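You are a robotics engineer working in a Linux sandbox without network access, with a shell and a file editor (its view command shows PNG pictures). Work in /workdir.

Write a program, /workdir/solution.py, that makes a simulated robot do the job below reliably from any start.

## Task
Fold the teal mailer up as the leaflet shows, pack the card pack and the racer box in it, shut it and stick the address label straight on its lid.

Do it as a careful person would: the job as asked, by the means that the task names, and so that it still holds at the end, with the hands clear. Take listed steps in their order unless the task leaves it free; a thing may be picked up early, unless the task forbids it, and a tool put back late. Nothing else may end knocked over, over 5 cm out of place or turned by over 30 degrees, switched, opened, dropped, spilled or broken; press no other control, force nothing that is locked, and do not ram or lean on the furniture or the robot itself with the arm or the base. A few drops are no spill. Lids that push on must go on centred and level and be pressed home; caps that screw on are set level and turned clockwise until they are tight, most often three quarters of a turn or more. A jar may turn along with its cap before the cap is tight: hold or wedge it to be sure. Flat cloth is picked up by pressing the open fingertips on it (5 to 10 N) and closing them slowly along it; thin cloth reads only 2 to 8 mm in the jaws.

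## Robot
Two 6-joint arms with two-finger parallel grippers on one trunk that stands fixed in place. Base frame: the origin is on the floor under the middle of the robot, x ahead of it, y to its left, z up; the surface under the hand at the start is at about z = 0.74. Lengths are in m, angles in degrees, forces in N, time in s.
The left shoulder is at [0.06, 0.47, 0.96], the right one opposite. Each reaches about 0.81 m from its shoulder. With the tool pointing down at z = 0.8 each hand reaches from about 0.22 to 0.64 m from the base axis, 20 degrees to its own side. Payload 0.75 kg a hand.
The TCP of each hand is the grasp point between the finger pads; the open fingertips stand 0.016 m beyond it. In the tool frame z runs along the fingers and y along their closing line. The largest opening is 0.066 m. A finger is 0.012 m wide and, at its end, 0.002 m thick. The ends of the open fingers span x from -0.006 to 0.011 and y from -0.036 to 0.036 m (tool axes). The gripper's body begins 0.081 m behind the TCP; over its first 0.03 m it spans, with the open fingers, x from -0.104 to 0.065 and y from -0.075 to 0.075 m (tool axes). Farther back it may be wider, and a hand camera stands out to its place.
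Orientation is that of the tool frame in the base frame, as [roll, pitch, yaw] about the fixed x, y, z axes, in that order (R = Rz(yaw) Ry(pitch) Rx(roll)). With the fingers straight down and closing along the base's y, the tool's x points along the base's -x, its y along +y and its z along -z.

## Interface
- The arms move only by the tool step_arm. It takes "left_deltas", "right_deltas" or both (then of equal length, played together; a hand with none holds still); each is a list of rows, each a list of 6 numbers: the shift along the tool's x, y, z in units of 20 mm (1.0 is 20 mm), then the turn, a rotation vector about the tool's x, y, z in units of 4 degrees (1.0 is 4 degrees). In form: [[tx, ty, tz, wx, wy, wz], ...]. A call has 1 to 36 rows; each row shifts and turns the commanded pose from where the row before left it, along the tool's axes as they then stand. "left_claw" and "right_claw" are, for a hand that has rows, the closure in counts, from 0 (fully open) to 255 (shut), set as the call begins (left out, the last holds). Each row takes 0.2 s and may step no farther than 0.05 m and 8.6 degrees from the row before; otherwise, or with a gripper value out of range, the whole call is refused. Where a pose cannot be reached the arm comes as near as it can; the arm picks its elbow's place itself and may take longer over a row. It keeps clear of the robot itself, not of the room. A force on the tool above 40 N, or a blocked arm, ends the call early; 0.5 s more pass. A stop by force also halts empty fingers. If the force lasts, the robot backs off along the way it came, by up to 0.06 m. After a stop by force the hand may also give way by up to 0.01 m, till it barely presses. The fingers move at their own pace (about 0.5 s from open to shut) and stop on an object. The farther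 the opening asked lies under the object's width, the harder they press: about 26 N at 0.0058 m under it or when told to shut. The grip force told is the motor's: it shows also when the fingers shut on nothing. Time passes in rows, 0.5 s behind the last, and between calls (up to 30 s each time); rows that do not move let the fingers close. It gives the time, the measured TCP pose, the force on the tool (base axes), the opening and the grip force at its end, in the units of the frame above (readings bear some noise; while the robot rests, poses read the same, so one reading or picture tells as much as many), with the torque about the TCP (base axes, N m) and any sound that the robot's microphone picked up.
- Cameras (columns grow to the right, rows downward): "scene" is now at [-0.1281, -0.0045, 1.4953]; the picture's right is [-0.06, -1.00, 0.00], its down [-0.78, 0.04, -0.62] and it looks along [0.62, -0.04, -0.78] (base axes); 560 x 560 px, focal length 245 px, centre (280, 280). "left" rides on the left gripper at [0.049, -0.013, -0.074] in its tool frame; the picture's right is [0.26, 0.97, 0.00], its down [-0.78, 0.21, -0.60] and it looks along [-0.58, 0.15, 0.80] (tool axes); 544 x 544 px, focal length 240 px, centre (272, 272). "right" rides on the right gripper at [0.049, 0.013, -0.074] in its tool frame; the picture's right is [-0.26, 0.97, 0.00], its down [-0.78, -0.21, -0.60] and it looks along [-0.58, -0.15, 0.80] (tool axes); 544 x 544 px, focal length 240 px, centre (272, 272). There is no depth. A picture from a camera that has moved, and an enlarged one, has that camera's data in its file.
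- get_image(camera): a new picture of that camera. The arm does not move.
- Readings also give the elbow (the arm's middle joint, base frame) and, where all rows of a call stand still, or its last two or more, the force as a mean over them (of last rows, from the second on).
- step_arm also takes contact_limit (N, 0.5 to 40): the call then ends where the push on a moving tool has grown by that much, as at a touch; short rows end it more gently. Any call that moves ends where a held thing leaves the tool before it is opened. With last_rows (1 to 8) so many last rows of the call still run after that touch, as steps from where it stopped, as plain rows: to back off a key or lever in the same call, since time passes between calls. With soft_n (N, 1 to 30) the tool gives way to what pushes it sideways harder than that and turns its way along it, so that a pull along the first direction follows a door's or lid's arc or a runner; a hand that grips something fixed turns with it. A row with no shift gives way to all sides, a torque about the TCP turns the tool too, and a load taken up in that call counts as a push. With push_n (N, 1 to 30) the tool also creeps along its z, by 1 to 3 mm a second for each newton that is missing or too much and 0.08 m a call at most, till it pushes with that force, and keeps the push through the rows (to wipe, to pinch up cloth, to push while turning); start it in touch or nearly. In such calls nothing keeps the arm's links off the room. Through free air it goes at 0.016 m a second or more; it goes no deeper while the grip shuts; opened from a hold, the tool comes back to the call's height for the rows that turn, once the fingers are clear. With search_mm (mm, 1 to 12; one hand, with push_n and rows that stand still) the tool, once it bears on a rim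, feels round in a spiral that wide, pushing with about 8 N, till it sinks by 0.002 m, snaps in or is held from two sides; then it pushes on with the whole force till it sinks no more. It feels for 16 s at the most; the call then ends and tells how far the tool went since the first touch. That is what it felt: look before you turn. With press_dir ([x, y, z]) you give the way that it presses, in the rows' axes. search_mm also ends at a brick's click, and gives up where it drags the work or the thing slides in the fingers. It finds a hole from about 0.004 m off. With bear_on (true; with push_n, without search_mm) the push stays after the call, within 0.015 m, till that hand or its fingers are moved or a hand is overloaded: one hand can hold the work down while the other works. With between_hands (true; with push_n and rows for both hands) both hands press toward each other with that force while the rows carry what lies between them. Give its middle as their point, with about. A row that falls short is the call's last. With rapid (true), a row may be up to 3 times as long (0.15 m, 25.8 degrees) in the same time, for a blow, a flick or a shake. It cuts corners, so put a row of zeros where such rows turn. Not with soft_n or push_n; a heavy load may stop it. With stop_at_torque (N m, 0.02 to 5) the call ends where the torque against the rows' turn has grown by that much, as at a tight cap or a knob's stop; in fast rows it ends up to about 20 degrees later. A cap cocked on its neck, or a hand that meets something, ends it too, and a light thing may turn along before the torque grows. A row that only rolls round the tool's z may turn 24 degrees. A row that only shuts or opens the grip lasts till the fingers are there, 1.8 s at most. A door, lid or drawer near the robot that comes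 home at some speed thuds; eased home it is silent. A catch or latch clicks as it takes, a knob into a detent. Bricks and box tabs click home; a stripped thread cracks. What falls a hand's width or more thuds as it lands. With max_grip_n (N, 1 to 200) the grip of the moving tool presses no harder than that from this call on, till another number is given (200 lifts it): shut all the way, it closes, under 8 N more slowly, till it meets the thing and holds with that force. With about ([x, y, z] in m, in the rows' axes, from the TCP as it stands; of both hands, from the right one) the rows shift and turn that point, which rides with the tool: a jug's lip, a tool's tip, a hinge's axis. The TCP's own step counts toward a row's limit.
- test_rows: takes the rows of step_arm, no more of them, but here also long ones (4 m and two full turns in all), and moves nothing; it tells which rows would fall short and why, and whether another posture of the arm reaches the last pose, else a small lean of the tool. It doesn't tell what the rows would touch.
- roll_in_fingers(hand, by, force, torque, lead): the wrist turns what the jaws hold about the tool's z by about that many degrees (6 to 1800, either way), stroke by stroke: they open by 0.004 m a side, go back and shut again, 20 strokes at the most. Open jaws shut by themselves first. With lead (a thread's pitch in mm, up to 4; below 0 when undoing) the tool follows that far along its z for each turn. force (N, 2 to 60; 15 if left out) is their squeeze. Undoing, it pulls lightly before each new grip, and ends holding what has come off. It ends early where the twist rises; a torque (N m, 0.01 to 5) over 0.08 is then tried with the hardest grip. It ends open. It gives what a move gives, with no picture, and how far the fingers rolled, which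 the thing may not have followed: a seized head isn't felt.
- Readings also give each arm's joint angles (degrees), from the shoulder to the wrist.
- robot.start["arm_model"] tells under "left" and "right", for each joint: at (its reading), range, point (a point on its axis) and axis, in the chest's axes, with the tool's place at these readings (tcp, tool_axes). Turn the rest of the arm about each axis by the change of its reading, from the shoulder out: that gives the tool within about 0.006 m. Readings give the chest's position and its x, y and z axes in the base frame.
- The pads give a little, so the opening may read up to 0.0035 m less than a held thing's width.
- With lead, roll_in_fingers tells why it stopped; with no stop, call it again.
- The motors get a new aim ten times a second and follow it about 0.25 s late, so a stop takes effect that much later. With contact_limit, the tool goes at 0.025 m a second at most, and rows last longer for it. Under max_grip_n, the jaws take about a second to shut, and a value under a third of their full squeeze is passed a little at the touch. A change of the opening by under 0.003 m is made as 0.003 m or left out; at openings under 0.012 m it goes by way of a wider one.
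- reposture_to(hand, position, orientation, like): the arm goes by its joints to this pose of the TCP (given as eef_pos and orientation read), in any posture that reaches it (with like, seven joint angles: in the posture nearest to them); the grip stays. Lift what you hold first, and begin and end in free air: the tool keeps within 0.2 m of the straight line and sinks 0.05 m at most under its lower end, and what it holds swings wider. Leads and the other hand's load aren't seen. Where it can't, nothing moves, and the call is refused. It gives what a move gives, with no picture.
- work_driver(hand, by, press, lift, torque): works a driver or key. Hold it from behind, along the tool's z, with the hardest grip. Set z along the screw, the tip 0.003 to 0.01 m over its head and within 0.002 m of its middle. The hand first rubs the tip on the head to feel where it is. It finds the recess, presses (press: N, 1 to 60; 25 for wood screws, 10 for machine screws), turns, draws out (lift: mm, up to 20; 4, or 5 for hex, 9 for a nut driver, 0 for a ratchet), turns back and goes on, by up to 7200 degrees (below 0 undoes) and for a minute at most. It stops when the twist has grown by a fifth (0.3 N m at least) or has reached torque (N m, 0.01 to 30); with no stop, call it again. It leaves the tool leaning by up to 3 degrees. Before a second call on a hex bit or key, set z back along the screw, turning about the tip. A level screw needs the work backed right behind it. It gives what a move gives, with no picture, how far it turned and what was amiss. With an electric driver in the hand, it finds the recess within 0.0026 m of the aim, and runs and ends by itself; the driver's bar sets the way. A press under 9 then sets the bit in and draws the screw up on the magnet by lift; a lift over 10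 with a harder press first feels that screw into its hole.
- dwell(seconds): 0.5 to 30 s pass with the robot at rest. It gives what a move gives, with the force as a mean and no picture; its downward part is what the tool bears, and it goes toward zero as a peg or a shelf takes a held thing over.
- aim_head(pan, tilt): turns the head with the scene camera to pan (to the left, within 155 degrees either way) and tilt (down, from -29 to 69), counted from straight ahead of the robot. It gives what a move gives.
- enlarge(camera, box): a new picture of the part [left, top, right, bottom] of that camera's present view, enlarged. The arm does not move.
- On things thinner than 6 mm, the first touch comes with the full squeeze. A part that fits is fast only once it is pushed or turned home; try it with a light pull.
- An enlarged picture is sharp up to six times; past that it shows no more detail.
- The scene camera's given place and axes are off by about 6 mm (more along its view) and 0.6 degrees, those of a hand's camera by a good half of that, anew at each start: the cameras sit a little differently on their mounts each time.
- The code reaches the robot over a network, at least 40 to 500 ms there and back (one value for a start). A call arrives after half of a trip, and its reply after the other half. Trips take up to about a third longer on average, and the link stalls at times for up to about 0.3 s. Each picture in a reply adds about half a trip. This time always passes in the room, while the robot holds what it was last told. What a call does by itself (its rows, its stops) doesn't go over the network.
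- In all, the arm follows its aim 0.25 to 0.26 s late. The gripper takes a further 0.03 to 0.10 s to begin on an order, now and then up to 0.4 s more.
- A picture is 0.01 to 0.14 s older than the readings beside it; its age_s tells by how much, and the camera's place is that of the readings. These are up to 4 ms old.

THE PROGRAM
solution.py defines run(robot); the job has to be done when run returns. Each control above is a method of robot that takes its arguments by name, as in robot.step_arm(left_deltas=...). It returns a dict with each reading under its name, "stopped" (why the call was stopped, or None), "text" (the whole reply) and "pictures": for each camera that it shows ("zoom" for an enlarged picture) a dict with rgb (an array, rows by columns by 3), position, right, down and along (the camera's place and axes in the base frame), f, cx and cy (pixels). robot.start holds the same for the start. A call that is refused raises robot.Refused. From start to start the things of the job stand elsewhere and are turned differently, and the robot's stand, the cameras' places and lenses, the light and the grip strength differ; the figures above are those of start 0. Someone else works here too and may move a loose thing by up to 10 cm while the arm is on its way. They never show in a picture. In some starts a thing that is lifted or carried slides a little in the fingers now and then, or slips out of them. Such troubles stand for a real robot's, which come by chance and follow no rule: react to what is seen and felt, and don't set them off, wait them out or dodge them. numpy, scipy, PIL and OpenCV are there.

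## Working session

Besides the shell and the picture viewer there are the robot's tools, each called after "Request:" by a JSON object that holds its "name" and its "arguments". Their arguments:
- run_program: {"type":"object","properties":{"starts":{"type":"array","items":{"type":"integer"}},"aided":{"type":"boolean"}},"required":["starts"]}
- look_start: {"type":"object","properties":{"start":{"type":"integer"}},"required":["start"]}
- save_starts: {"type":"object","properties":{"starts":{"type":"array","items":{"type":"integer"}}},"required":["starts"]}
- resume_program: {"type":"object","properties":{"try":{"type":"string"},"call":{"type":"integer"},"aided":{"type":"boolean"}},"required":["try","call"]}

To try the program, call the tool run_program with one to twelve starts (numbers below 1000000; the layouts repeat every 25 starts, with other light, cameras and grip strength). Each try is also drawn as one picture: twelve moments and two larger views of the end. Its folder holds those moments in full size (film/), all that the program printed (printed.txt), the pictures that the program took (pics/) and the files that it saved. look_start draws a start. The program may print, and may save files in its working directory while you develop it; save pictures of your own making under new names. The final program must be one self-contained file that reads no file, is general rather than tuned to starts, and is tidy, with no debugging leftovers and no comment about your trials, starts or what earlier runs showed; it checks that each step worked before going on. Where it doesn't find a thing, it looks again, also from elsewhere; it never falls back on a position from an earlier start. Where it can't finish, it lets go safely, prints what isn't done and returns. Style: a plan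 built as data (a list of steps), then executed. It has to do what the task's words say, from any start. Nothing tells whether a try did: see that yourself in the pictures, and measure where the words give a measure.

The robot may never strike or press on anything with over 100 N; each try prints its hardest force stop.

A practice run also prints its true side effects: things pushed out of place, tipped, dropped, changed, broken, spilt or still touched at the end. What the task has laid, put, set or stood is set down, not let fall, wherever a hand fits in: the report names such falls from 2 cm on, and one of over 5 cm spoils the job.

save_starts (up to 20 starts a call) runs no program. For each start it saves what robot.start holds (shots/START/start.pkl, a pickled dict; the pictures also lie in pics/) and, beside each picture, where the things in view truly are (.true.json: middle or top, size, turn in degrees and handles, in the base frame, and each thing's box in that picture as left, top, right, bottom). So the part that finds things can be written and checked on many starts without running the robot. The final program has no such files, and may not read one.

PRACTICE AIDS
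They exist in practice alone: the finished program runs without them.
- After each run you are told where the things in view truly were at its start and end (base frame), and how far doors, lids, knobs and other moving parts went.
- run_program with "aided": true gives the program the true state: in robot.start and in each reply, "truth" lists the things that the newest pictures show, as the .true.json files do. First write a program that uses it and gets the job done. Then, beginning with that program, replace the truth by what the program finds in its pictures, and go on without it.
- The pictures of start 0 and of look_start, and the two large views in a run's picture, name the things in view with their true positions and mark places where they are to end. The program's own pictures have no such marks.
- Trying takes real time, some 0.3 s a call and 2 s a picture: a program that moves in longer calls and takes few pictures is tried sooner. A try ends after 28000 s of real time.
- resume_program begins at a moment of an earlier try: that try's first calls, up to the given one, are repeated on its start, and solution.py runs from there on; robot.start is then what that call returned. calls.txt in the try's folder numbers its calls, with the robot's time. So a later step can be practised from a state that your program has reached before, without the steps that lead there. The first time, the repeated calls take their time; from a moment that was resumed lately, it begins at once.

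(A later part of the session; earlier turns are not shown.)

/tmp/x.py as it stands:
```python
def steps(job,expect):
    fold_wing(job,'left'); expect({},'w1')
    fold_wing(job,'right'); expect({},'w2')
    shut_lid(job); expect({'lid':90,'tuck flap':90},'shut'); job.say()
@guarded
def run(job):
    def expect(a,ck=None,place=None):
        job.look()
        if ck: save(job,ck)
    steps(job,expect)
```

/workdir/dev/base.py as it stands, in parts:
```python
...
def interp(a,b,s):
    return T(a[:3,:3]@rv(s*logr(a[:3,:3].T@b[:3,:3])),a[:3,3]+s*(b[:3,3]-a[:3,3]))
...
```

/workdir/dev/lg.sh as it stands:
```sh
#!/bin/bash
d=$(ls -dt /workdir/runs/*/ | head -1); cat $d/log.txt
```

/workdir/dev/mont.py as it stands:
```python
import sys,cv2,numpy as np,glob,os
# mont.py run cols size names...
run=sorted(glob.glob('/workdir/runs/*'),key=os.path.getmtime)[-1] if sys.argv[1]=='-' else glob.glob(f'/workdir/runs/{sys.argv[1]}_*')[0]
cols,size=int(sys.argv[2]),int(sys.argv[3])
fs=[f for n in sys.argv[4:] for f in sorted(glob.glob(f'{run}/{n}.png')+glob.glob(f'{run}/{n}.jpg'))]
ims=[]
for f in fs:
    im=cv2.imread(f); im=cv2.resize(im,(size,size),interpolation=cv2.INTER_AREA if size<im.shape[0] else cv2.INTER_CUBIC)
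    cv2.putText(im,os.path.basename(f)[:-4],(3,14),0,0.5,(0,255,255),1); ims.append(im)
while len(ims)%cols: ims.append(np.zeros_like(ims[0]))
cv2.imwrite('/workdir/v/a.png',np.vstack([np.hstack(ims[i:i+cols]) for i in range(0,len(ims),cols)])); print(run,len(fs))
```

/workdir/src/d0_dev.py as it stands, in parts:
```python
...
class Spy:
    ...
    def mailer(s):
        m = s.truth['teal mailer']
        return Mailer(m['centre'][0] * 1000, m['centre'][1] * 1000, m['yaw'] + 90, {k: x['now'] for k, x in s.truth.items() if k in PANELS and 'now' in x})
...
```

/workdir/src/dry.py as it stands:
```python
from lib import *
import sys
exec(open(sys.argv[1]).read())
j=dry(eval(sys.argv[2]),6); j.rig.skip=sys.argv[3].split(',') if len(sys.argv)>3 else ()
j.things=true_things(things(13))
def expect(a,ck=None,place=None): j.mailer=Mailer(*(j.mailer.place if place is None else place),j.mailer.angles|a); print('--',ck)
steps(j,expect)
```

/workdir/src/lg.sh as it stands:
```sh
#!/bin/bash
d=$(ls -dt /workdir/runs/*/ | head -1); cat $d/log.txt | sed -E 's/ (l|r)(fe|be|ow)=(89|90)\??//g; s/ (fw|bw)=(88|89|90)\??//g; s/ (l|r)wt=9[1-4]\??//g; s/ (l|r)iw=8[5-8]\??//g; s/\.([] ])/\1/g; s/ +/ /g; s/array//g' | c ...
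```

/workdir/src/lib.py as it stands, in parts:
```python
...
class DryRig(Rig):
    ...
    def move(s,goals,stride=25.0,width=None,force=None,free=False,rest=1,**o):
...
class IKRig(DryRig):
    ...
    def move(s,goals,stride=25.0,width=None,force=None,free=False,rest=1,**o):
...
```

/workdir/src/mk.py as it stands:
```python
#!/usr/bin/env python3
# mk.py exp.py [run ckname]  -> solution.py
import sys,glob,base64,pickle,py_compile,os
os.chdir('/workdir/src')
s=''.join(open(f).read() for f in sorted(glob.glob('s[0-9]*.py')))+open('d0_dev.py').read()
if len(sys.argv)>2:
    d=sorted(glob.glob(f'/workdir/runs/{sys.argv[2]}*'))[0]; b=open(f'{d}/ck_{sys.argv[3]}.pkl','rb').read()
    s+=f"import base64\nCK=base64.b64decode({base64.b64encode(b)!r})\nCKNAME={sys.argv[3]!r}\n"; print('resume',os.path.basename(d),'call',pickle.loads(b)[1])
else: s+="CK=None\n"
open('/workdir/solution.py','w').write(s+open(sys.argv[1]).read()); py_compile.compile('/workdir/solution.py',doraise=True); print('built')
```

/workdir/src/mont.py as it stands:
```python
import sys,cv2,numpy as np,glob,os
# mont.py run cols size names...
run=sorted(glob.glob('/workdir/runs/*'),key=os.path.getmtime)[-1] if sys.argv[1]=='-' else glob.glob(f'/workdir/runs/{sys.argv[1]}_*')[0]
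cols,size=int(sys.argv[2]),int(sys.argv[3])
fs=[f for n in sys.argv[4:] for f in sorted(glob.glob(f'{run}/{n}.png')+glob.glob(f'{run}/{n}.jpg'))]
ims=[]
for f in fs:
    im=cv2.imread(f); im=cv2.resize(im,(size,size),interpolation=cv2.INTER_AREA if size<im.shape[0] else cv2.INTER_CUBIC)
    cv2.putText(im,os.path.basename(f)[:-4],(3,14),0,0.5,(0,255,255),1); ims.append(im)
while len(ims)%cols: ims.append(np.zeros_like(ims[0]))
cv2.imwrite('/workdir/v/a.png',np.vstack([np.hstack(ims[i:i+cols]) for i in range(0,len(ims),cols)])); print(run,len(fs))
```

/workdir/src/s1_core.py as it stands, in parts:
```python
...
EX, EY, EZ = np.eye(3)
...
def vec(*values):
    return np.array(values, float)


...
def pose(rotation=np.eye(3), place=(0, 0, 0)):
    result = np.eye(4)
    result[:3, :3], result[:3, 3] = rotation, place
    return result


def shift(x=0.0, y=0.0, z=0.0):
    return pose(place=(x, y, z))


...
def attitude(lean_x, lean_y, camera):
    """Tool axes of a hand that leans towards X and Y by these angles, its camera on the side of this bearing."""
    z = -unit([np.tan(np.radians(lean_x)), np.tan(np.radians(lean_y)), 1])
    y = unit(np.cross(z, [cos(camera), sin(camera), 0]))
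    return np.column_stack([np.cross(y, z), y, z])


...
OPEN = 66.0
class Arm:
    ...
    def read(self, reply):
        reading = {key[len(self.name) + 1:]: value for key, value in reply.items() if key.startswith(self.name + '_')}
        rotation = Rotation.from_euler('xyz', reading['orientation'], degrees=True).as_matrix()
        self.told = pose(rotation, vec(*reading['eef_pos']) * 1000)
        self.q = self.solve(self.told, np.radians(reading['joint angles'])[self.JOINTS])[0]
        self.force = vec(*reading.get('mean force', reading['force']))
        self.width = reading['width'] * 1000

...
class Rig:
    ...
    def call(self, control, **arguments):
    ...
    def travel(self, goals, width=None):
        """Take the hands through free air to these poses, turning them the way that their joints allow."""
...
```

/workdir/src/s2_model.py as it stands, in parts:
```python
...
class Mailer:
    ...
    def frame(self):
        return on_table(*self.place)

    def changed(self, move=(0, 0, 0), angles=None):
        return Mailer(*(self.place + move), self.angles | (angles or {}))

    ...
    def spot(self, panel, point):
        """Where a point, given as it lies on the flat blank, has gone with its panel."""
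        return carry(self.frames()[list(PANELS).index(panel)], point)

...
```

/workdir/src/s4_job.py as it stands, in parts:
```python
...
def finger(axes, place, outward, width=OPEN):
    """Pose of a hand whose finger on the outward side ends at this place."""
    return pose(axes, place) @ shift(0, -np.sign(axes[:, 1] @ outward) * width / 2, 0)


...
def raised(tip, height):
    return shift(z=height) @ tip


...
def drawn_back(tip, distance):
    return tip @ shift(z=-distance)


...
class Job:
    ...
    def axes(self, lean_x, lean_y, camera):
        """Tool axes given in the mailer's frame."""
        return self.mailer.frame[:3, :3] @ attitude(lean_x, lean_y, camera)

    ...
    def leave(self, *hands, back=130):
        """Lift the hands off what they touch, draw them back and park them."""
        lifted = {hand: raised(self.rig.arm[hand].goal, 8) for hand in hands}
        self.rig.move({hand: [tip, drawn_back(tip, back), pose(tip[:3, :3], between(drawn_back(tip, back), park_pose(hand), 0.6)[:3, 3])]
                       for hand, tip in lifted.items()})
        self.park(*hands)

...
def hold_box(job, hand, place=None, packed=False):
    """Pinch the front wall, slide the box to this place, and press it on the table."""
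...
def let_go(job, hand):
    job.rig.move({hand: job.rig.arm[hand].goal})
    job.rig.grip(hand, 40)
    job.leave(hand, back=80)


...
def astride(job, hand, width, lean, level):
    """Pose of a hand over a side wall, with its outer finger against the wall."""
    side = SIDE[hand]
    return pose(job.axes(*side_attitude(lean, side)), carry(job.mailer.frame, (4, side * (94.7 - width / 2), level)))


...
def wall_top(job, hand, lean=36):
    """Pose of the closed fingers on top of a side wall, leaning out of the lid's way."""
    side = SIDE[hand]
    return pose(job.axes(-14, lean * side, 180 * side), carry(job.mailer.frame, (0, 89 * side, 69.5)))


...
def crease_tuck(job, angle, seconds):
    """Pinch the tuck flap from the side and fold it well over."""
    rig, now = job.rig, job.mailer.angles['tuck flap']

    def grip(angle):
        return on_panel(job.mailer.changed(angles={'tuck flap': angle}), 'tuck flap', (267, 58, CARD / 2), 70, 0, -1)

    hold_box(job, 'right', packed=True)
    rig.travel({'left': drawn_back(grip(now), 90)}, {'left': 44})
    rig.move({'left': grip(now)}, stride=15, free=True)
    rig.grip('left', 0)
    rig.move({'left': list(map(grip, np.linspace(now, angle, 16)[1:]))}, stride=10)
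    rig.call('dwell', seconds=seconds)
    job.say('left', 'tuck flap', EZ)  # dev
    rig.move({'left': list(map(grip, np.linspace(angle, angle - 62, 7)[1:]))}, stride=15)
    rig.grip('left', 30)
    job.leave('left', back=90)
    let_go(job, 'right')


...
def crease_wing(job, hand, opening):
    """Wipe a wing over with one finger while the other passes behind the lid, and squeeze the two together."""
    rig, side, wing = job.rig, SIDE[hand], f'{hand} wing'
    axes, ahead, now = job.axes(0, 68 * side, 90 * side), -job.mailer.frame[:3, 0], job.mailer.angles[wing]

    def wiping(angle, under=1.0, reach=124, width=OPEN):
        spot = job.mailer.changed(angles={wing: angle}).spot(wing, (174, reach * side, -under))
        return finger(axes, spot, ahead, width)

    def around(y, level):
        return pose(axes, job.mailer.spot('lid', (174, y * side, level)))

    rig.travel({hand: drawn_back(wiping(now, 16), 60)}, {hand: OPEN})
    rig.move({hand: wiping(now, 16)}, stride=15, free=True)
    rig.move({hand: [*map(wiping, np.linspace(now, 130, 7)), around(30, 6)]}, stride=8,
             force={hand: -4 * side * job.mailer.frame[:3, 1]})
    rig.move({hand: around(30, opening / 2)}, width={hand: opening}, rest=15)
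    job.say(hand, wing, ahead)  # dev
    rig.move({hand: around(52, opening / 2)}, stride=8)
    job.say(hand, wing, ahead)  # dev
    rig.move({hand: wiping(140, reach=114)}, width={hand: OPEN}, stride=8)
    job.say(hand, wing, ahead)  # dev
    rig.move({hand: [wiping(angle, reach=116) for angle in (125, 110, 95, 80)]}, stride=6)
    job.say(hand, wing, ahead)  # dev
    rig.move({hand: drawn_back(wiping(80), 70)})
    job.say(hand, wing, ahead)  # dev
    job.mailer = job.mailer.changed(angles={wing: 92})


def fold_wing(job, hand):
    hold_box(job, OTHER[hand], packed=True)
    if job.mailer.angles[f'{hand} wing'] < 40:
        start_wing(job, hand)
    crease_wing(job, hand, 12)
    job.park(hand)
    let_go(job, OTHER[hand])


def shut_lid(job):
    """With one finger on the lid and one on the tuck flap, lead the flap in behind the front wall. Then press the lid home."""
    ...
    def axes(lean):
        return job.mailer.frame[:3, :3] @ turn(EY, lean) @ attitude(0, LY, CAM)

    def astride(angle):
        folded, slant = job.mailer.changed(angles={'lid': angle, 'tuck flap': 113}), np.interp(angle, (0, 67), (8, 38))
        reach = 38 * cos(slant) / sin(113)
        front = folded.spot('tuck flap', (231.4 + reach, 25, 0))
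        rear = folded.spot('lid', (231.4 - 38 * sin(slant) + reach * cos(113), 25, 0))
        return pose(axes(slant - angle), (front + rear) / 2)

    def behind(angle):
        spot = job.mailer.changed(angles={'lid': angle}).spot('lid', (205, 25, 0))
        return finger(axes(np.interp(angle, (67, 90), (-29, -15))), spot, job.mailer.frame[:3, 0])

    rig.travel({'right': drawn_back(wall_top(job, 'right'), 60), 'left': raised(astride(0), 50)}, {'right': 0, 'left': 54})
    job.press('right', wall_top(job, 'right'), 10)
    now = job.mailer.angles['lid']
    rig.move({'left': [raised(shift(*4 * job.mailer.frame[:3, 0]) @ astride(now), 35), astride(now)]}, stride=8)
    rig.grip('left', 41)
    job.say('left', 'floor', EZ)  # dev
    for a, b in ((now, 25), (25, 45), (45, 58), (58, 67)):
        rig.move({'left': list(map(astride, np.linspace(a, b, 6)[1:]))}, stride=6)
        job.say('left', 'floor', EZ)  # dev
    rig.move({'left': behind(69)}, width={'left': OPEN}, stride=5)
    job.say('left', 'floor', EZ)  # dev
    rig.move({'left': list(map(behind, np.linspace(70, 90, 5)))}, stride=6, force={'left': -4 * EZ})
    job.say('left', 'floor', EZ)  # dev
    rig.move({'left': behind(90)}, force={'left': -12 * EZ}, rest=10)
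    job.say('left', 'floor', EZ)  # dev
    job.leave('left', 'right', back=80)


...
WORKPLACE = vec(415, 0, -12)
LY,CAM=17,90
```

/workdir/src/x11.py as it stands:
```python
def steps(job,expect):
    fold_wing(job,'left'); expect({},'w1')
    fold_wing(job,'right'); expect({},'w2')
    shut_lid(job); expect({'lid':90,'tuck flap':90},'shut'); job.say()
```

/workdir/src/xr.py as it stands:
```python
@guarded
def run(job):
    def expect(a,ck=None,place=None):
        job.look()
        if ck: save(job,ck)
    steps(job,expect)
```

View /workdir/v/a.png

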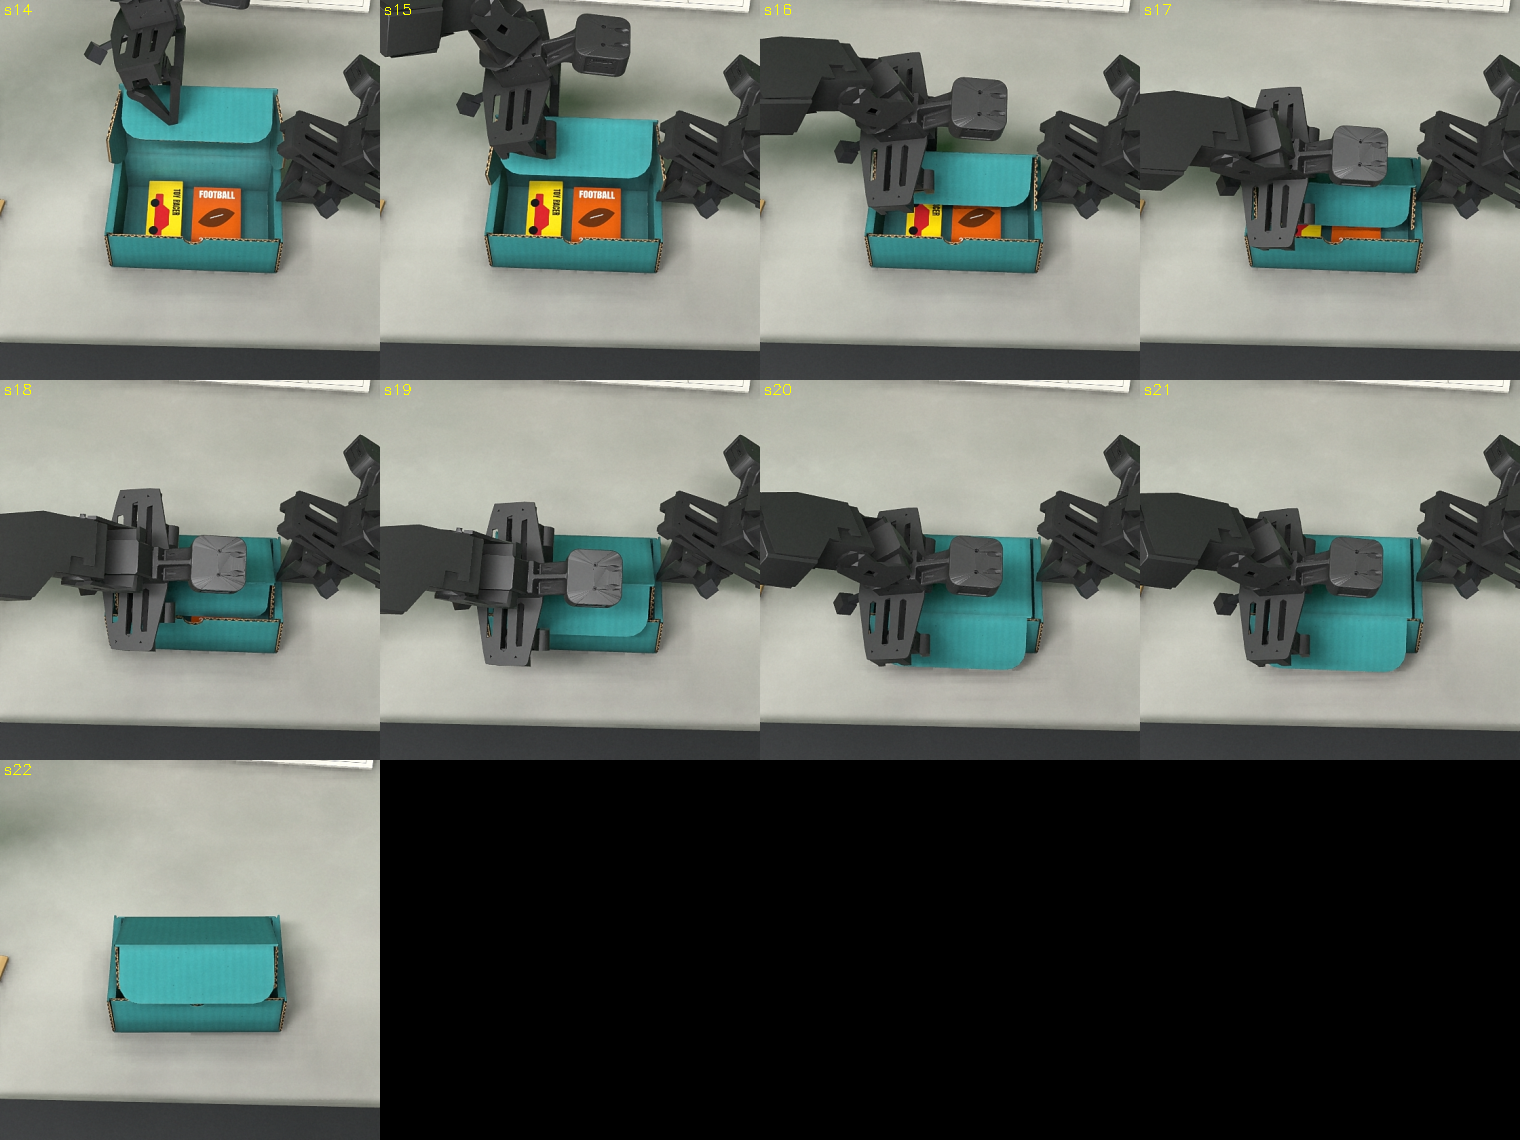

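```bash
cd /workdir/src; python3 - <<'E'
s=open('s4_job.py').read()
a=s.index("    def wiping(angle, under=1.0, reach=124, width=OPEN):"); b=s.index("    job.mailer = job.mailer.changed(angles={wing: 92})")
s=s[:a]+'''    def wiping(angle, under=1.0):
        return finger(axes, job.mailer.changed(angles={wing: angle}).spot(wing, (174, 124 * side, -under)), ahead)

    def around(level):
        return pose(axes, job.mailer.spot('lid', (174, 30 * side, level)))

    rig.travel({hand: drawn_back(wiping(now, 16), 60)}, {hand: OPEN})
    rig.move({hand: wiping(now, 16)}, stride=15, free=True)
    rig.move({hand: [*map(wiping, np.linspace(now, 130, 7)), around(6)]}, stride=8,
             force={hand: -4 * side * job.mailer.frame[:3, 1]})
    rig.move({hand: around(opening / 2)}, width={hand: opening}, rest=15)
    job.say(hand, wing, ahead)  # dev
    for width in (36, 52, 58, OPEN):
        rig.move({hand: around(width / 2 + 2)}, width={hand: width}, stride=6)
        job.say(hand, wing, ahead)  # dev
    rig.move({hand: drawn_back(around(OPEN / 2 + 2), 120)}, stride=15, free=True)
    job.say(hand, wing, ahead)  # dev
'''+s[b:]
s=s.replace("crease_wing(job, hand, 12)","crease_wing(job, hand, 14)")
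a=s.index("    for a, b in ((now, 25), (25, 45)"); b=s.index("    job.leave('left', 'right', back=80)")
s=s[:a]+'''    rig.move({'left': list(map(astride, np.linspace(now, 55, 12)[1:]))}, stride=7)
    job.say('left', 'floor', EZ)  # dev
    rig.move({'left': list(map(astride, np.linspace(58, 73, 5)))}, stride=5, force={'left': -4 * EZ})
    job.say('left', 'floor', EZ)  # dev
    rig.move({'left': behind(76)}, width={'left': OPEN}, stride=5, force={'left': -6 * EZ})
    job.say('left', 'floor', EZ)  # dev
    rig.move({'left': list(map(behind, np.linspace(78, 90, 4)))}, stride=5, force={'left': -8 * EZ})
    job.say('left', 'floor', EZ)  # dev
    rig.move({'left': behind(90)}, force={'left': -14 * EZ}, rest=10)
    job.say('left', 'floor', EZ)  # dev
'''+s[b:]
s=s.replace("np.interp(angle, (0, 67), (8, 38))","np.interp(angle, (0, 73), (8, 42))").replace("np.interp(angle, (67, 90), (-29, -15))","np.interp(angle, (76, 90), (-29, -18))")
s=s.replace("attitude(0, LY, CAM)","attitude(0, 17, 90)").replace("\nLY,CAM=17,90","")
open('s4_job.py','w').write(s)
E
cat x11.py xr.py > /tmp/x.py; python3 mk.py /tmp/x.py 062 t
```

```text
resume 062_start13 call 645
built
```

Request:
{"name": "resume_program", "arguments": {"try": "062_start13", "call": 645, "aided": true}}

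```text
start 13: the program ran to its end; ended at 1335 s after 119 calls; force stops 0; side effects: none; picture: runs/067_start13/film.png
truly, at the start (base frame, m): teal mailer middle [0.348, 0.0, 0.741], turned -90.0 degrees; card pack middle [0.345, 0.323, 0.758], turned -6.0 degrees; teal mailer inside top [0.352, 0.0, 0.743], turned -90.0 degrees; racer box middle [0.365, 0.452, 0.76], turned -13.0 degrees; address label middle [0.278, -0.348, 0.815], turned -99.0 degrees; teal mailer right outer wall middle [0.347, -0.126, 0.741], turned to -0.0 degrees (shut 90.0, open 0.0); teal mailer left inner wall middle [0.348, 0.197, 0.741], turned to 0.0 degrees (shut 90.0, open 0.0); teal mailer right wall top middle [0.347, -0.162, 0.741], turned to 0.0 degrees (shut 90.0, open 0.0); teal mailer right front ear middle [0.26, -0.115, 0.741], turned to -0.0 degrees (shut 90.0, open 0.0); teal mailer left wall top middle [0.348, 0.162, 0.741], turned to 0.0 degrees (shut 90.0, open 0.0); teal mailer right back ear middle [0.435, -0.115, 0.741], turned to 0.0 degrees (shut 90.0, open 0.0); teal mailer right inner wall middle [0.347, -0.197, 0.741], turned to 0.0 degrees (shut 90.0, open 0.0); teal mailer left outer wall middle [0.348, 0.126, 0.741], turned to -0.0 degrees (shut 90.0, open 0.0); teal mailer front wall middle [0.259, 0.0, 0.741], turned to 0.0 degrees (shut 90.0, open 0.0); teal mailer back wall middle [0.437, 0.0, 0.741], turned to -0.0 degrees (shut 90.0, open 0.0); teal mailer left back ear middle [0.436, 0.115, 0.741], turned to 0.0 degrees (shut 90.0, open 0.0)
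truly, at the end (base frame, m): teal mailer middle [0.335, 0.024, 0.741], turned -85.0 degrees; card pack middle [0.339, 0.0, 0.752], turned -85.0 degrees; racer box middle [0.335, 0.06, 0.754], turned -175.0 degrees; address label middle [0.278, -0.348, 0.815], turned -99.0 degrees; label feeder middle [0.319, -0.355, 0.777], turned -99.0 degrees; teal mailer left lid wing middle [0.328, 0.104, 0.83], turned to 95.3 degrees (shut 90.0, open 0.0); order board middle [0.355, 0.392, 0.744], turned -9.0 degrees; teal mailer left wall top middle [0.327, 0.114, 0.806], turned to 92.7 degrees (shut 90.0, open 0.0); teal mailer left outer wall middle [0.327, 0.117, 0.774], turned to 89.6 degrees (shut 90.0, open 0.0); teal mailer left inner wall middle [0.327, 0.11, 0.774], turned to 86.6 degrees (shut 90.0, open 0.0); teal mailer right lid wing middle [0.342, -0.055, 0.83], turned to 95.2 degrees (shut 90.0, open 0.0); teal mailer right wall top middle [0.342, -0.066, 0.807], turned to 83.7 degrees (shut 90.0, open 0.0); teal mailer lid middle [0.352, 0.026, 0.847], turned to 42.0 degrees (shut 90.0, open 0.0); teal mailer tuck flap middle [0.29, 0.02, 0.871], turned to 78.9 degrees (shut 90.0, open 0.0); teal mailer right outer wall middle [0.343, -0.069, 0.774], turned to 89.6 degrees (shut 90.0, open 0.0); teal mailer right inner wall middle [0.342, -0.062, 0.775], turned to 95.6 degrees (shut 90.0, open 0.0)
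truly, parts that move: teal mailer right outer wall turns from 90 (shut) to 0 (open) degrees: -0 at the start, -0 to 90.3 on the way, 89.6 at the end; teal mailer left inner wall turns from 90 (shut) to 0 (open) degrees: 0 at the start, 0 to 87.2 on the way, 86.6 at the end; teal mailer right wall top turns from 90 (shut) to 0 (open) degrees: 0 at the start, 0 to 83.7 on the way, 83.7 at the end; teal mailer right front ear turns from 90 (shut) to 0 (open) degrees: -0 at the start, -0 to 89.9 on the way, 89.5 at the end; teal mailer left wall top turns from 90 (shut) to 0 (open) degrees: 0 at the start, 0 to 93.9 on the way, 92.7 at the end; teal mailer right back ear turns from 90 (shut) to 0 (open) degrees: 0 at the start, 0 to 89.5 on the way, 89.5 at the end; teal mailer right inner wall turns from 90 (shut) to 0 (open) degrees: 0 at the start, 0 to 98.6 on the way, 95.6 at the end; teal mailer left outer wall turns from 90 (shut) to 0 (open) degrees: -0 at the start, -0 to 90 on the way, 89.6 at the end
```

```bash
cd /workdir/src; ./lg.sh 230 | sed -E 's/ (rwt|riw)=[0-9]+//g'; python3 mont.py - 4 380 s18 s19 s2[0-9]
```

```text
s00 lw=86 tf=76 at [372 16 -2] tip [177.5 125 3 ] F [-4 11 3] w 1.9
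s01 lw=39 rw=4 bw=91 at [370 16 -1] tip [235.6 165.4 -15 ] F [ 9 -7 -4] w 35.7
s02 lw=167 tf=76 at [365 19 0] tip [176.8 148.6 2.8] F [ 6 -10 0] w 14.4
s03 lw=144 l=-2 tf=76 at [365 19 0] tip [172 147.1 7.7] F [ 8 -5 -7] w 36.5
s04 lw=120 tf=76 at [365 19 0] tip [171.1 149.9 25.6] F [11 -6 -7] w 51.7
s05 lw=96 tf=76 at [365 19 -1] tip [171.7 141.3 50.5] F [ 9 -6 -8] w 57.8
s06 lw=96 tf=76 at [365 19 -1] tip [172 148.9 49.8] F [10 -5 -8] w 65.7
s07 lw=96 rw=4 at [365 19 -1] tip [216.1 139.7 -62 ] F [10 -5 -7] w 65.7
look [368 19 -1] tf=76 lw=96? rw=4 ('c', ([ 1.4, -24 , 3 ]), 0) ('r', ([ 3.4, 35.1, 3 ]), 1)
== checkpoint w1 call 692 t 1205.0
s08 rw=86 lw=96 tf=76 at [367 21 0] tip [ 178.6 -122.4 1 ] F [ -6 -13 3] w 1.9
s09 lw=96 rw=40 at [365 21 -1] tip [ 234.7 -166 19.4] F [ 7 8 -3] w 35.7
s10 rw=168 tf=76 lw=95 at [358 16 -3] tip [ 177.7 -149.4 3.4] F [ 8 13 -1] w 14.1
s11 rw=146 l=-3 tf=76 lw=95 at [358 16 -3] tip [ 174 -147.7 7.9] F [ 9 6 -5] w 36.5
s12 rw=128 tf=76 lw=95 at [358 17 -2] tip [ 172.4 -149 17.4] F [10 6 -8] w 52.4
s13 rw=111 tf=76 lw=95 at [359 17 -2] tip [ 172.1 -147.9 33.3] F [10 5 -8] w 58.5
s14 rw=96 tf=76 lw=95 at [359 17 -2] tip [ 172.7 -144.1 48.9] F [ 9 7 -8] w 66.1
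s15 rw=96 lw=95 at [359 17 -2] tip [ 217.1 -133.6 -61.5] F [ 8 5 -7] w 66.1
look [366 18 -2] tf=76 lw=95? rw=96 ('c', ([ 0.8, -24 , 3 ]), 0) ('r', ([ 2.7, 36.1, 3 ]), 1)
== checkpoint w2 call 734 t 1290.5
s16 tf=116 rw=96 lw=95 at [366 18 -2] tip [ 21 24.1 161.4] F [ 4 -3 5] w 40.7
s17 rw=95 tf=115 l=47 lw=95 at [366 18 -2] tip [ -1.7 23.3 119.4] F [ 4 -7 4] w 41.0
s18 rw=95 tf=105 l=75 lw=95 at [366 18 -2] tip [-17.3 23.7 87.3] F [-2 -2 9] w 40.7
s19 rw=95 tf=102 l=62 lw=95 fw=85 at [360 21 1] tip [-1.9 29.3 98.1] F [11 -8 5] w 64.6
s20 rw=95 tf=100 l=72 lw=95 fw=85 at [356 22 3] tip [ 4.3 27.1 85.4] F [-1 14 26] w 64.2
s21 rw=95 tf=100 l=72 lw=95 fw=85 at [356 21 3] tip [ 4.2 29.1 84.9] F [ 6 2 37] w 63.8
look [335 24 5] fw=85? l=42 tf=79 lw=95? rw=95 ('c', ([ 1.9, -24.3, 3 ]), 0) ('r', ([ 3.1, 35.9, 3 ]), 0)
== checkpoint shut call 763 t 1332.0
s22 lw=95 rw=95 l=42 tf=79 at [335 24 5] tip [ 9.3 -317.2 220.9] F [-8 -3 -2] w 0.0
/workdir/runs/067_start13 5
```

View /workdir/v/a.png

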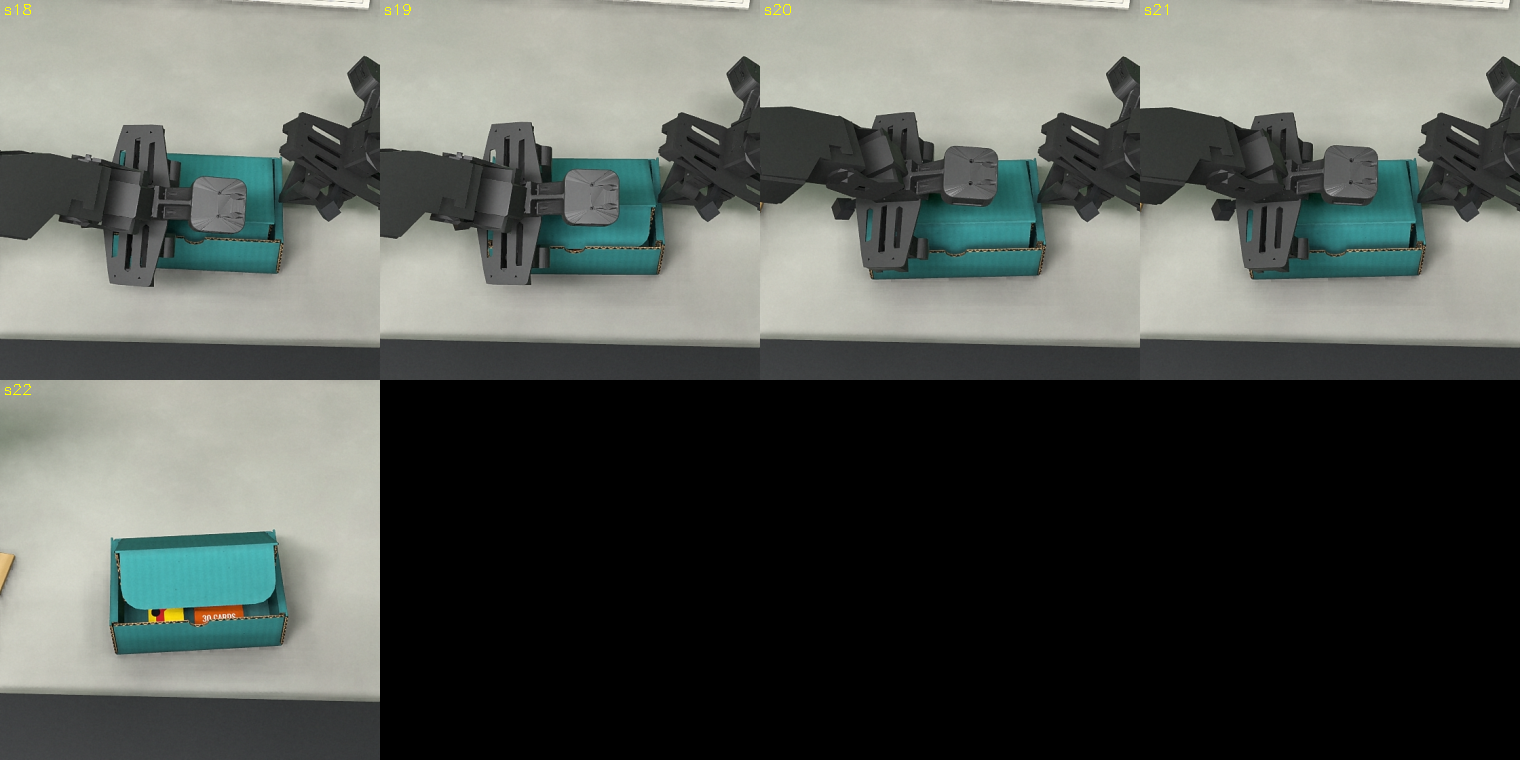

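```bash
cd /workdir/src; python3 - <<'E'
s=open('s4_job.py').read()
a=s.index("    def behind(angle):"); b=s.index("    rig.travel({'right': drawn_back(wall_top(job, 'right'), 60)")
s=s[:a]+'''    def behind(angle, lean, width):
        spot = job.mailer.changed(angles={'lid': angle}).spot('lid', (196, 25, 0))
        return finger(axes(lean), spot, job.mailer.frame[:3, 0], width)

'''+s[b:]
a=s.index("    rig.move({'left': list(map(astride, np.linspace(now, 55, 12)[1:]))}, stride=7)"); b=s.index("    job.leave('left', 'right', back=80)")
s=s[:a]+'''    rig.move({'left': list(map(astride, np.linspace(now, 68, 14)[1:]))}, stride=7, force={'left': -4 * EZ}, rest=2)
    job.say('left', 'floor', EZ)  # dev
    rig.move({'left': behind(69, -12, 44)}, width={'left': 47}, stride=5, force={'left': -6 * EZ})
    job.say('left', 'floor', EZ)  # dev
    rig.move({'left': [behind(angle, 8, 47) for angle in (72, 78, 84, 90)]}, stride=5, force={'left': -8 * EZ})
    job.say('left', 'floor', EZ)  # dev
    rig.move({'left': behind(90, 8, 47)}, force={'left': -16 * EZ}, rest=10)
    job.say('left', 'floor', EZ)  # dev
'''+s[b:]
s=s.replace("np.interp(angle, (0, 73), (8, 42))","np.interp(angle, (0, 68), (8, 42))")
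s=s.replace("crease_wing(job, hand, 14)","crease_wing(job, hand, 18)").replace("""    for width in (36, 52, 58, OPEN):
        rig.move({hand: around(width / 2 + 2)}, width={hand: width}, stride=6)
        job.say(hand, wing, ahead)  # dev
""","""    for width in (40, 54, OPEN):
        rig.move({hand: around(width / 2 + 2)}, width={hand: width}, stride=6)
""")
open('s4_job.py','w').write(s)
E
cat > x11.py <<'E'
def steps(job,expect):
    shut_lid(job); expect({'lid':90,'tuck flap':90},'shut'); job.say()
E
cat x11.py xr.py > /tmp/x.py; python3 mk.py /tmp/x.py 067 w2
```

```text
resume 067_start13 call 734
built
```

Request:
{"name": "resume_program", "arguments": {"try": "067_start13", "call": 734, "aided": true}}

```text
start 13: the program ran to its end; ended at 1333 s after 26 calls; force stops 0; side effects: none; picture: runs/068_start13/film.png
truly, at the start (base frame, m): teal mailer middle [0.348, 0.0, 0.741], turned -90.0 degrees; card pack middle [0.345, 0.323, 0.758], turned -6.0 degrees; teal mailer inside top [0.352, 0.0, 0.743], turned -90.0 degrees; racer box middle [0.365, 0.452, 0.76], turned -13.0 degrees; address label middle [0.278, -0.348, 0.815], turned -99.0 degrees; teal mailer right outer wall middle [0.347, -0.126, 0.741], turned to -0.0 degrees (shut 90.0, open 0.0); teal mailer left inner wall middle [0.348, 0.197, 0.741], turned to 0.0 degrees (shut 90.0, open 0.0); teal mailer right wall top middle [0.347, -0.162, 0.741], turned to 0.0 degrees (shut 90.0, open 0.0); teal mailer right front ear middle [0.26, -0.115, 0.741], turned to -0.0 degrees (shut 90.0, open 0.0); teal mailer left wall top middle [0.348, 0.162, 0.741], turned to 0.0 degrees (shut 90.0, open 0.0); teal mailer right back ear middle [0.435, -0.115, 0.741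], turned to 0.0 degrees (shut 90.0, open 0.0); teal mailer right inner wall middle [0.347, -0.197, 0.741], turned to 0.0 degrees (shut 90.0, open 0.0); teal mailer left outer wall middle [0.348, 0.126, 0.741], turned to -0.0 degrees (shut 90.0, open 0.0); teal mailer front wall middle [0.259, 0.0, 0.741], turned to 0.0 degrees (shut 90.0, open 0.0); teal mailer back wall middle [0.437, 0.0, 0.741], turned to -0.0 degrees (shut 90.0, open 0.0); teal mailer left back ear middle [0.436, 0.115, 0.741], turned to 0.0 degrees (shut 90.0, open 0.0)
truly, at the end (base frame, m): teal mailer middle [0.366, 0.018, 0.741], turned -92.0 degrees; address label middle [0.278, -0.348, 0.815], turned -99.0 degrees; label feeder middle [0.319, -0.355, 0.777], turned -99.0 degrees; order board middle [0.355, 0.392, 0.744], turned -9.0 degrees; teal mailer left wall top middle [0.368, 0.109, 0.806], turned to 92.7 degrees (shut 90.0, open 0.0); teal mailer left lid wing middle [0.366, 0.098, 0.79], turned to 95.4 degrees (shut 90.0, open 0.0); teal mailer left outer wall middle [0.369, 0.112, 0.774], turned to 89.6 degrees (shut 90.0, open 0.0); teal mailer left inner wall middle [0.368, 0.105, 0.774], turned to 86.6 degrees (shut 90.0, open 0.0); teal mailer right wall top middle [0.363, -0.072, 0.807], turned to 82.2 degrees (shut 90.0, open 0.0); teal mailer right outer wall middle [0.363, -0.075, 0.774], turned to 89.6 degrees (shut 90.0, open 0.0); teal mailer right lid wing middle [0.361, -0.061, 0.79], turned to 94.8 degrees (shut 90.0, open 0.0); teal mailer right inner wall middle [0.363, -0.068, 0.775], turned to 97.1 degrees (shut 90.0, open 0.0); teal mailer lid middle [0.367, 0.018, 0.813], turned to 81.8 degrees (shut 90.0, open 0.0); teal mailer tuck flap middle [0.312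, 0.02, 0.791], turned to 96.8 degrees (shut 90.0, open 0.0); teal mailer back wall middle [0.422, 0.017, 0.774], turned to 90.9 degrees (shut 90.0, open 0.0); teal mailer front wall middle [0.309, 0.02, 0.774], turned to 89.3 degrees (shut 90.0, open 0.0)
truly, parts that move: teal mailer right outer wall turns from 90 (shut) to 0 (open) degrees: -0 at the start, -0 to 90.4 on the way, 89.6 at the end; teal mailer left inner wall turns from 90 (shut) to 0 (open) degrees: 0 at the start, 0 to 87.2 on the way, 86.6 at the end; teal mailer right wall top turns from 90 (shut) to 0 (open) degrees: 0 at the start, 0 to 82.3 on the way, 82.2 at the end; teal mailer right front ear turns from 90 (shut) to 0 (open) degrees: -0 at the start, -0 to 90 on the way, 89.5 at the end; teal mailer left wall top turns from 90 (shut) to 0 (open) degrees: 0 at the start, 0 to 93.9 on the way, 92.7 at the end; teal mailer right back ear turns from 90 (shut) to 0 (open) degrees: 0 at the start, 0 to 90 on the way, 90 at the end; teal mailer right inner wall turns from 90 (shut) to 0 (open) degrees: 0 at the start, 0 to 98.6 on the way, 97.1 at the end; teal mailer left outer wall turns from 90 (shut) to 0 (open) degrees: -0 at the start, -0 to 90 on the way, 89.6 at the end
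```

```bash
cd /workdir/src; ./lg.sh 230 | sed -E 's/ (rwt|riw)=[0-9]+//g'; python3 mont.py - 3 380 's0*'
```

```text
s00 tf=115 rw=96 lw=95 at [366 18 -2] tip [ 20.9 24.3 162 ] F [ 3 -2 6] w 40.7
s01 rw=95 tf=109 l=71 lw=95 at [366 18 -2] tip [-13.2 27.3 91.2] F [-0 -1 7] w 41.0
s02 rw=95 tf=103 l=73 lw=95 at [366 19 -2] tip [-10.8 29.8 87.8] F [-5 8 3] w 47.5
s03 rw=95 l=92 tf=88 lw=95 at [366 19 -2] tip [-61 31.5 73.2] F [ 1 3 21] w 46.4
s04 rw=95 l=92 tf=88 lw=95 at [366 18 -2] tip [-61 32.5 73 ] F [ 2 1 16] w 46.4
look [366 18 -2] l=82 tf=88? lw=95 rw=95 ('c', ([ 0.8, -24 , 3 ]), 0) ('r', ([ 2.7, 36.1, 3 ]), 1)
== checkpoint shut call 759 t 1330.0
s05 lw=95 rw=95 l=82 at [366 18 -2] tip [ 17.7 -308.1 220.7] F [-7 -2 -3] w 0.0
/workdir/runs/068_start13 6
```

View /workdir/v/a.png

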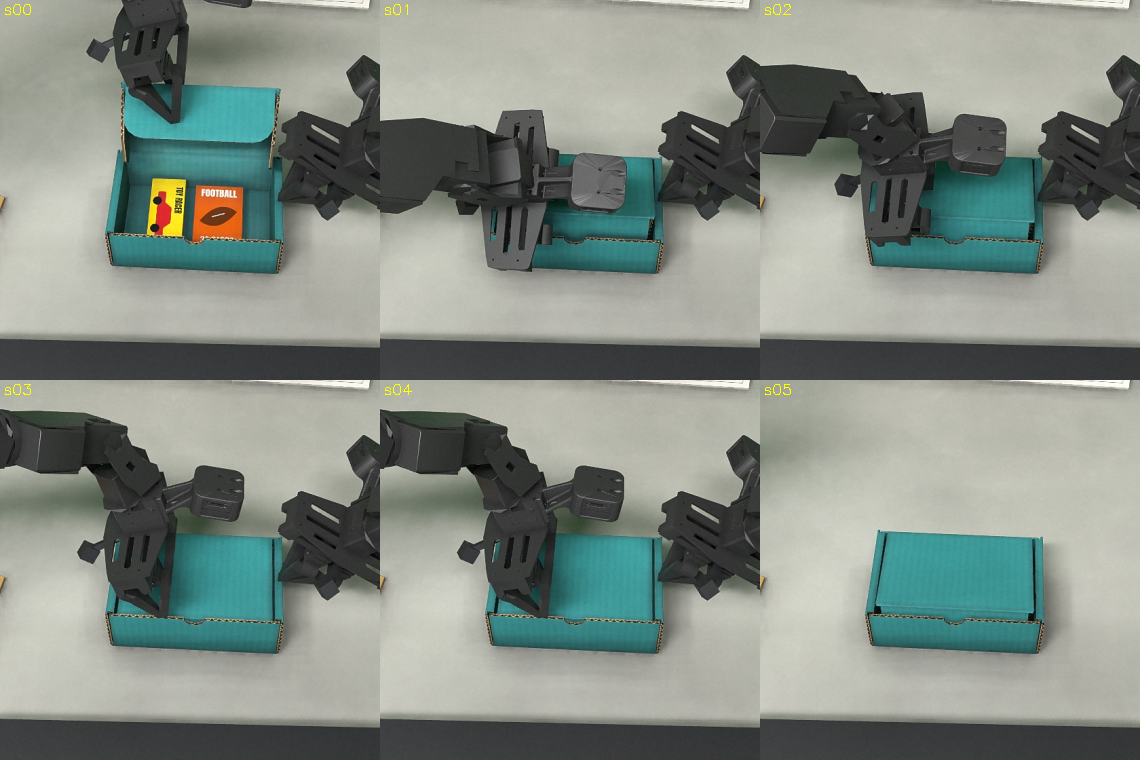

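```bash
cd /workdir/src; python3 - <<'E'
s=open('s4_job.py').read()
s=s.replace("np.linspace(angle, angle - 62, 7)","np.linspace(angle, angle - 55, 7)")
s=s.replace("crease_wing(job, hand, 18)","crease_wing(job, hand, 25)")
s=s.replace("""raised(astride(0), 50)}""","""raised(astride(0), 70)}""")
s=s.replace("""[raised(shift(*4 * job.mailer.frame[:3, 0]) @ astride(now), 35), astride(now)]}, stride=8)""","""[raised(shift(*8 * job.mailer.frame[:3, 0]) @ astride(now), height) for height in (50, 18)] + [astride(now)]}, stride=8)""")
s=s.replace("""    rig.move({'left': behind(90, 8, 47)}, force={'left': -16 * EZ}, rest=10)
    job.say('left', 'floor', EZ)  # dev
""","""    rig.move({'left': behind(90, 8, 47)}, force={'left': -12 * EZ})
    rig.call('dwell', seconds=20)
    job.say('left', 'floor', EZ)  # dev
    rig.move({'left': behind(90, 8, 47)})
    rig.move({'left': behind(78, 8, 47)}, stride=2)
    job.say('left', 'floor', EZ)  # dev
""")
open('s4_job.py','w').write(s)
E
cat > x11.py <<'E'
def steps(job,expect):
    crease_tuck(job,116,1); expect({'tuck flap':60},'t')
    SNAP[0]=False
    fold_wing(job,'left'); expect({},'w1')
    fold_wing(job,'right'); expect({},'w2')
    SNAP[0]=True
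    shut_lid(job); expect({'lid':90,'tuck flap':90},'shut'); job.rig.call('dwell',seconds=30); job.say()
E
cat x11.py xr.py > /tmp/x.py; python3 mk.py /tmp/x.py 062 i2
```

```text
resume 062_start13 call 615
built
```

Request:
{"name": "resume_program", "arguments": {"try": "062_start13", "call": 615, "aided": true}}

```text
start 13: the program ran to its end; ended at 1127 s after 33 calls; force stops 0; side effects: order box right side is still touched; order box right inner is still touched; picture: runs/069_start13/film.png
truly, at the start (base frame, m): teal mailer middle [0.348, 0.0, 0.741], turned -90.0 degrees; card pack middle [0.345, 0.323, 0.758], turned -6.0 degrees; teal mailer inside top [0.352, 0.0, 0.743], turned -90.0 degrees; racer box middle [0.365, 0.452, 0.76], turned -13.0 degrees; address label middle [0.278, -0.348, 0.815], turned -99.0 degrees; teal mailer right outer wall middle [0.347, -0.126, 0.741], turned to -0.0 degrees (shut 90.0, open 0.0); teal mailer left inner wall middle [0.348, 0.197, 0.741], turned to 0.0 degrees (shut 90.0, open 0.0); teal mailer right wall top middle [0.347, -0.162, 0.741], turned to 0.0 degrees (shut 90.0, open 0.0); teal mailer right front ear middle [0.26, -0.115, 0.741], turned to -0.0 degrees (shut 90.0, open 0.0); teal mailer left wall top middle [0.348, 0.162, 0.741], turned to 0.0 degrees (shut 90.0, open 0.0); teal mailer right back ear middle [0.435, -0.115, 0.741], turned to 0.0 degrees (shut 90.0, open 0.0); teal mailer right inner wall middle [0.347, -0.197, 0.741], turned to 0.0 degrees (shut 90.0, open 0.0); teal mailer left outer wall middle [0.348, 0.126, 0.741], turned to -0.0 degrees (shut 90.0, open 0.0); teal mailer front wall middle [0.259, 0.0, 0.741], turned to 0.0 degrees (shut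 90.0, open 0.0); teal mailer back wall middle [0.437, 0.0, 0.741], turned to -0.0 degrees (shut 90.0, open 0.0); teal mailer left back ear middle [0.436, 0.115, 0.741], turned to 0.0 degrees (shut 90.0, open 0.0)
truly, at the end (base frame, m): teal mailer middle [0.371, 0.019, 0.741], turned -91.0 degrees; card pack middle [0.371, -0.005, 0.752], turned -90.0 degrees; teal mailer inside top [0.375, 0.019, 0.743], turned -91.0 degrees; racer box middle [0.374, 0.054, 0.754], turned -180.0 degrees; address label middle [0.278, -0.348, 0.815], turned -99.0 degrees; teal mailer right front ear middle [0.339, -0.071, 0.773], turned to 89.5 degrees (shut 90.0, open 0.0); teal mailer right wall top middle [0.37, -0.071, 0.807], turned to 83.0 degrees (shut 90.0, open 0.0); teal mailer right inner wall middle [0.37, -0.068, 0.775], turned to 97.4 degrees (shut 90.0, open 0.0); teal mailer right outer wall middle [0.37, -0.074, 0.774], turned to 89.9 degrees (shut 90.0, open 0.0); teal mailer right back ear middle [0.402, -0.072, 0.773], turned to 89.5 degrees (shut 90.0, open 0.0); teal mailer front wall middle [0.315, 0.019, 0.774], turned to 90.2 degrees (shut 90.0, open 0.0); teal mailer right lid wing middle [0.425, -0.088, 0.862], turned to 3.7 degrees (shut 90.0, open 0.0); teal mailer back wall middle [0.428, 0.018, 0.774], turned to 89.6 degrees (shut 90.0, open 0.0); teal mailer lid middle [0.428, 0.018, 0.861], turned to 1.0 degrees (shut 90.0, open 0.0); teal mailer tuck flap middle [0.402, 0.019, 0.931], turned to 58.6 degrees (shut 90.0, open 0.0); teal mailer left inner wall middle [0.372, 0.105, 0.774], turned to 86.4 degrees (shut 90.0, open 0.0)
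truly, parts that move: teal mailer right outer wall turns from 90 (shut) to 0 (open) degrees: -0 at the start, -0 to 90.4 on the way, 89.9 at the end; teal mailer left inner wall turns from 90 (shut) to 0 (open) degrees: 0 at the start, 0 to 86.4 on the way, 86.4 at the end; teal mailer right wall top turns from 90 (shut) to 0 (open) degrees: 0 at the start, 0 to 83 on the way, 83 at the end; teal mailer right front ear turns from 90 (shut) to 0 (open) degrees: -0 at the start, -0 to 90 on the way, 89.5 at the end; teal mailer left wall top turns from 90 (shut) to 0 (open) degrees: 0 at the start, 0 to 93 on the way, 93 at the end; teal mailer right back ear turns from 90 (shut) to 0 (open) degrees: 0 at the start, 0 to 90.1 on the way, 89.5 at the end; teal mailer right inner wall turns from 90 (shut) to 0 (open) degrees: 0 at the start, 0 to 108.8 on the way, 97.4 at the end; teal mailer left outer wall turns from 90 (shut) to 0 (open) degrees: -0 at the start, -0 to 89.6 on the way, 89.6 at the end
```

```bash
cd /workdir/src; ./lg.sh 230 | sed -E 's/ (rwt|riw)=[0-9]+//g'; python3 mont.py - 4 380 's*'
```

```text
s00 tf=111 l=4 rw=4 at [371 17 -1] tip [266.1 57.4 0.9] F [-6 3 7] w 1.9
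look [371 18 -1] tf=59? rw=4 ('c', ([ 0.4, -24 , 3 ]), 1) ('r', ([ 2.4, 36 , 3 ]), 1)
== checkpoint t call 644 t 1111.6
NOTE 648 right hand out of reach, approached as far as the arm can : row 1 (row 1: the arm would meet the robot's body; short by 0.003 m and 0.0 degrees)
trouble {'right': (([ 66., 34., 97., -44., 44., -85]), (np.float64(15.714667918636565), np.float64(2.3534221882855357)))}
expect({},'w1')
 File "solution.py", line 1147, in fold_wing
 hold_box(job, OTHER[hand], packed=True)
 File "solution.py", line 906, in hold_box
 rig.move({hand: box_grip(job.mailer, hand, packed)}, force={hand: -12 * EZ})
 File "solution.py", line 298, in move
 self.play({hand: way + way[-1:] * rest for hand, way in commands.items()}, width or {}, options)
 File "solution.py", line 326, in play
 raise (Slip if 'held thing' in trouble else Setback)(f'a move was stopped: {trouble}')
<run_path>.Setback: a move was stopped: right hand out of reach, approached as far as the arm can
/workdir/runs/069_start13 1
```

```bash
cd /workdir/src; cat > x11.py <<'E'
def steps(job,expect):
    hold_box(job,'left',vec(392,20,0)); let_go(job,'left'); expect({},'m')
    crease_tuck(job,116,1); expect({'tuck flap':60},'t')
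    SNAP[0]=False
    fold_wing(job,'left'); expect({},'w1')
    fold_wing(job,'right'); expect({},'w2')
    SNAP[0]=True
    shut_lid(job); expect({'lid':90,'tuck flap':90},'shut'); job.rig.call('dwell',seconds=30); job.say()
E
python3 dry.py x11.py "Mailer(371,17,0,TRAY)" lw,rw,low,row,lwt,rwt,liw,riw,lfe,rfe,lbe,rbe,fw,tf,lid; cat x11.py xr.py > /tmp/x.py; python3 mk.py /tmp/x.py 062 i2
```

```text
-- m
-- t
25 l.jump=28
30 l.rail-lw=0 l.cube-lw=4
31 l.rail-lw=0 l.cube-lw=0
32 l.rail-lw=0 l.cube-lw=0
33 l.rail-lw=0 l.cube-lw=0
34 l.rail-lw=0 l.cube-lw=0
-- w1
45 r.jump=25
50 r.rail-rw=0 r.cube-rw=4
51 r.rail-rw=0 r.cube-rw=0
52 r.rail-rw=0 r.cube-rw=0
53 r.rail-rw=0 r.cube-rw=0
54 r.rail-rw=0 r.cube-rw=0
-- w2
64 l.rail-tf=1
65 l.rail-tf=0
66 l.rail-tf=0 l.rail-lw=0
67 l.rail-tf=0 l.rail-lw=0
68 l.rail-tf=0 l.rail-lw=0
69 l.rail-tf=0 l.rail-lw=4
70 l.rail-tf=0
-- shut
resume 062_start13 call 615
built
```

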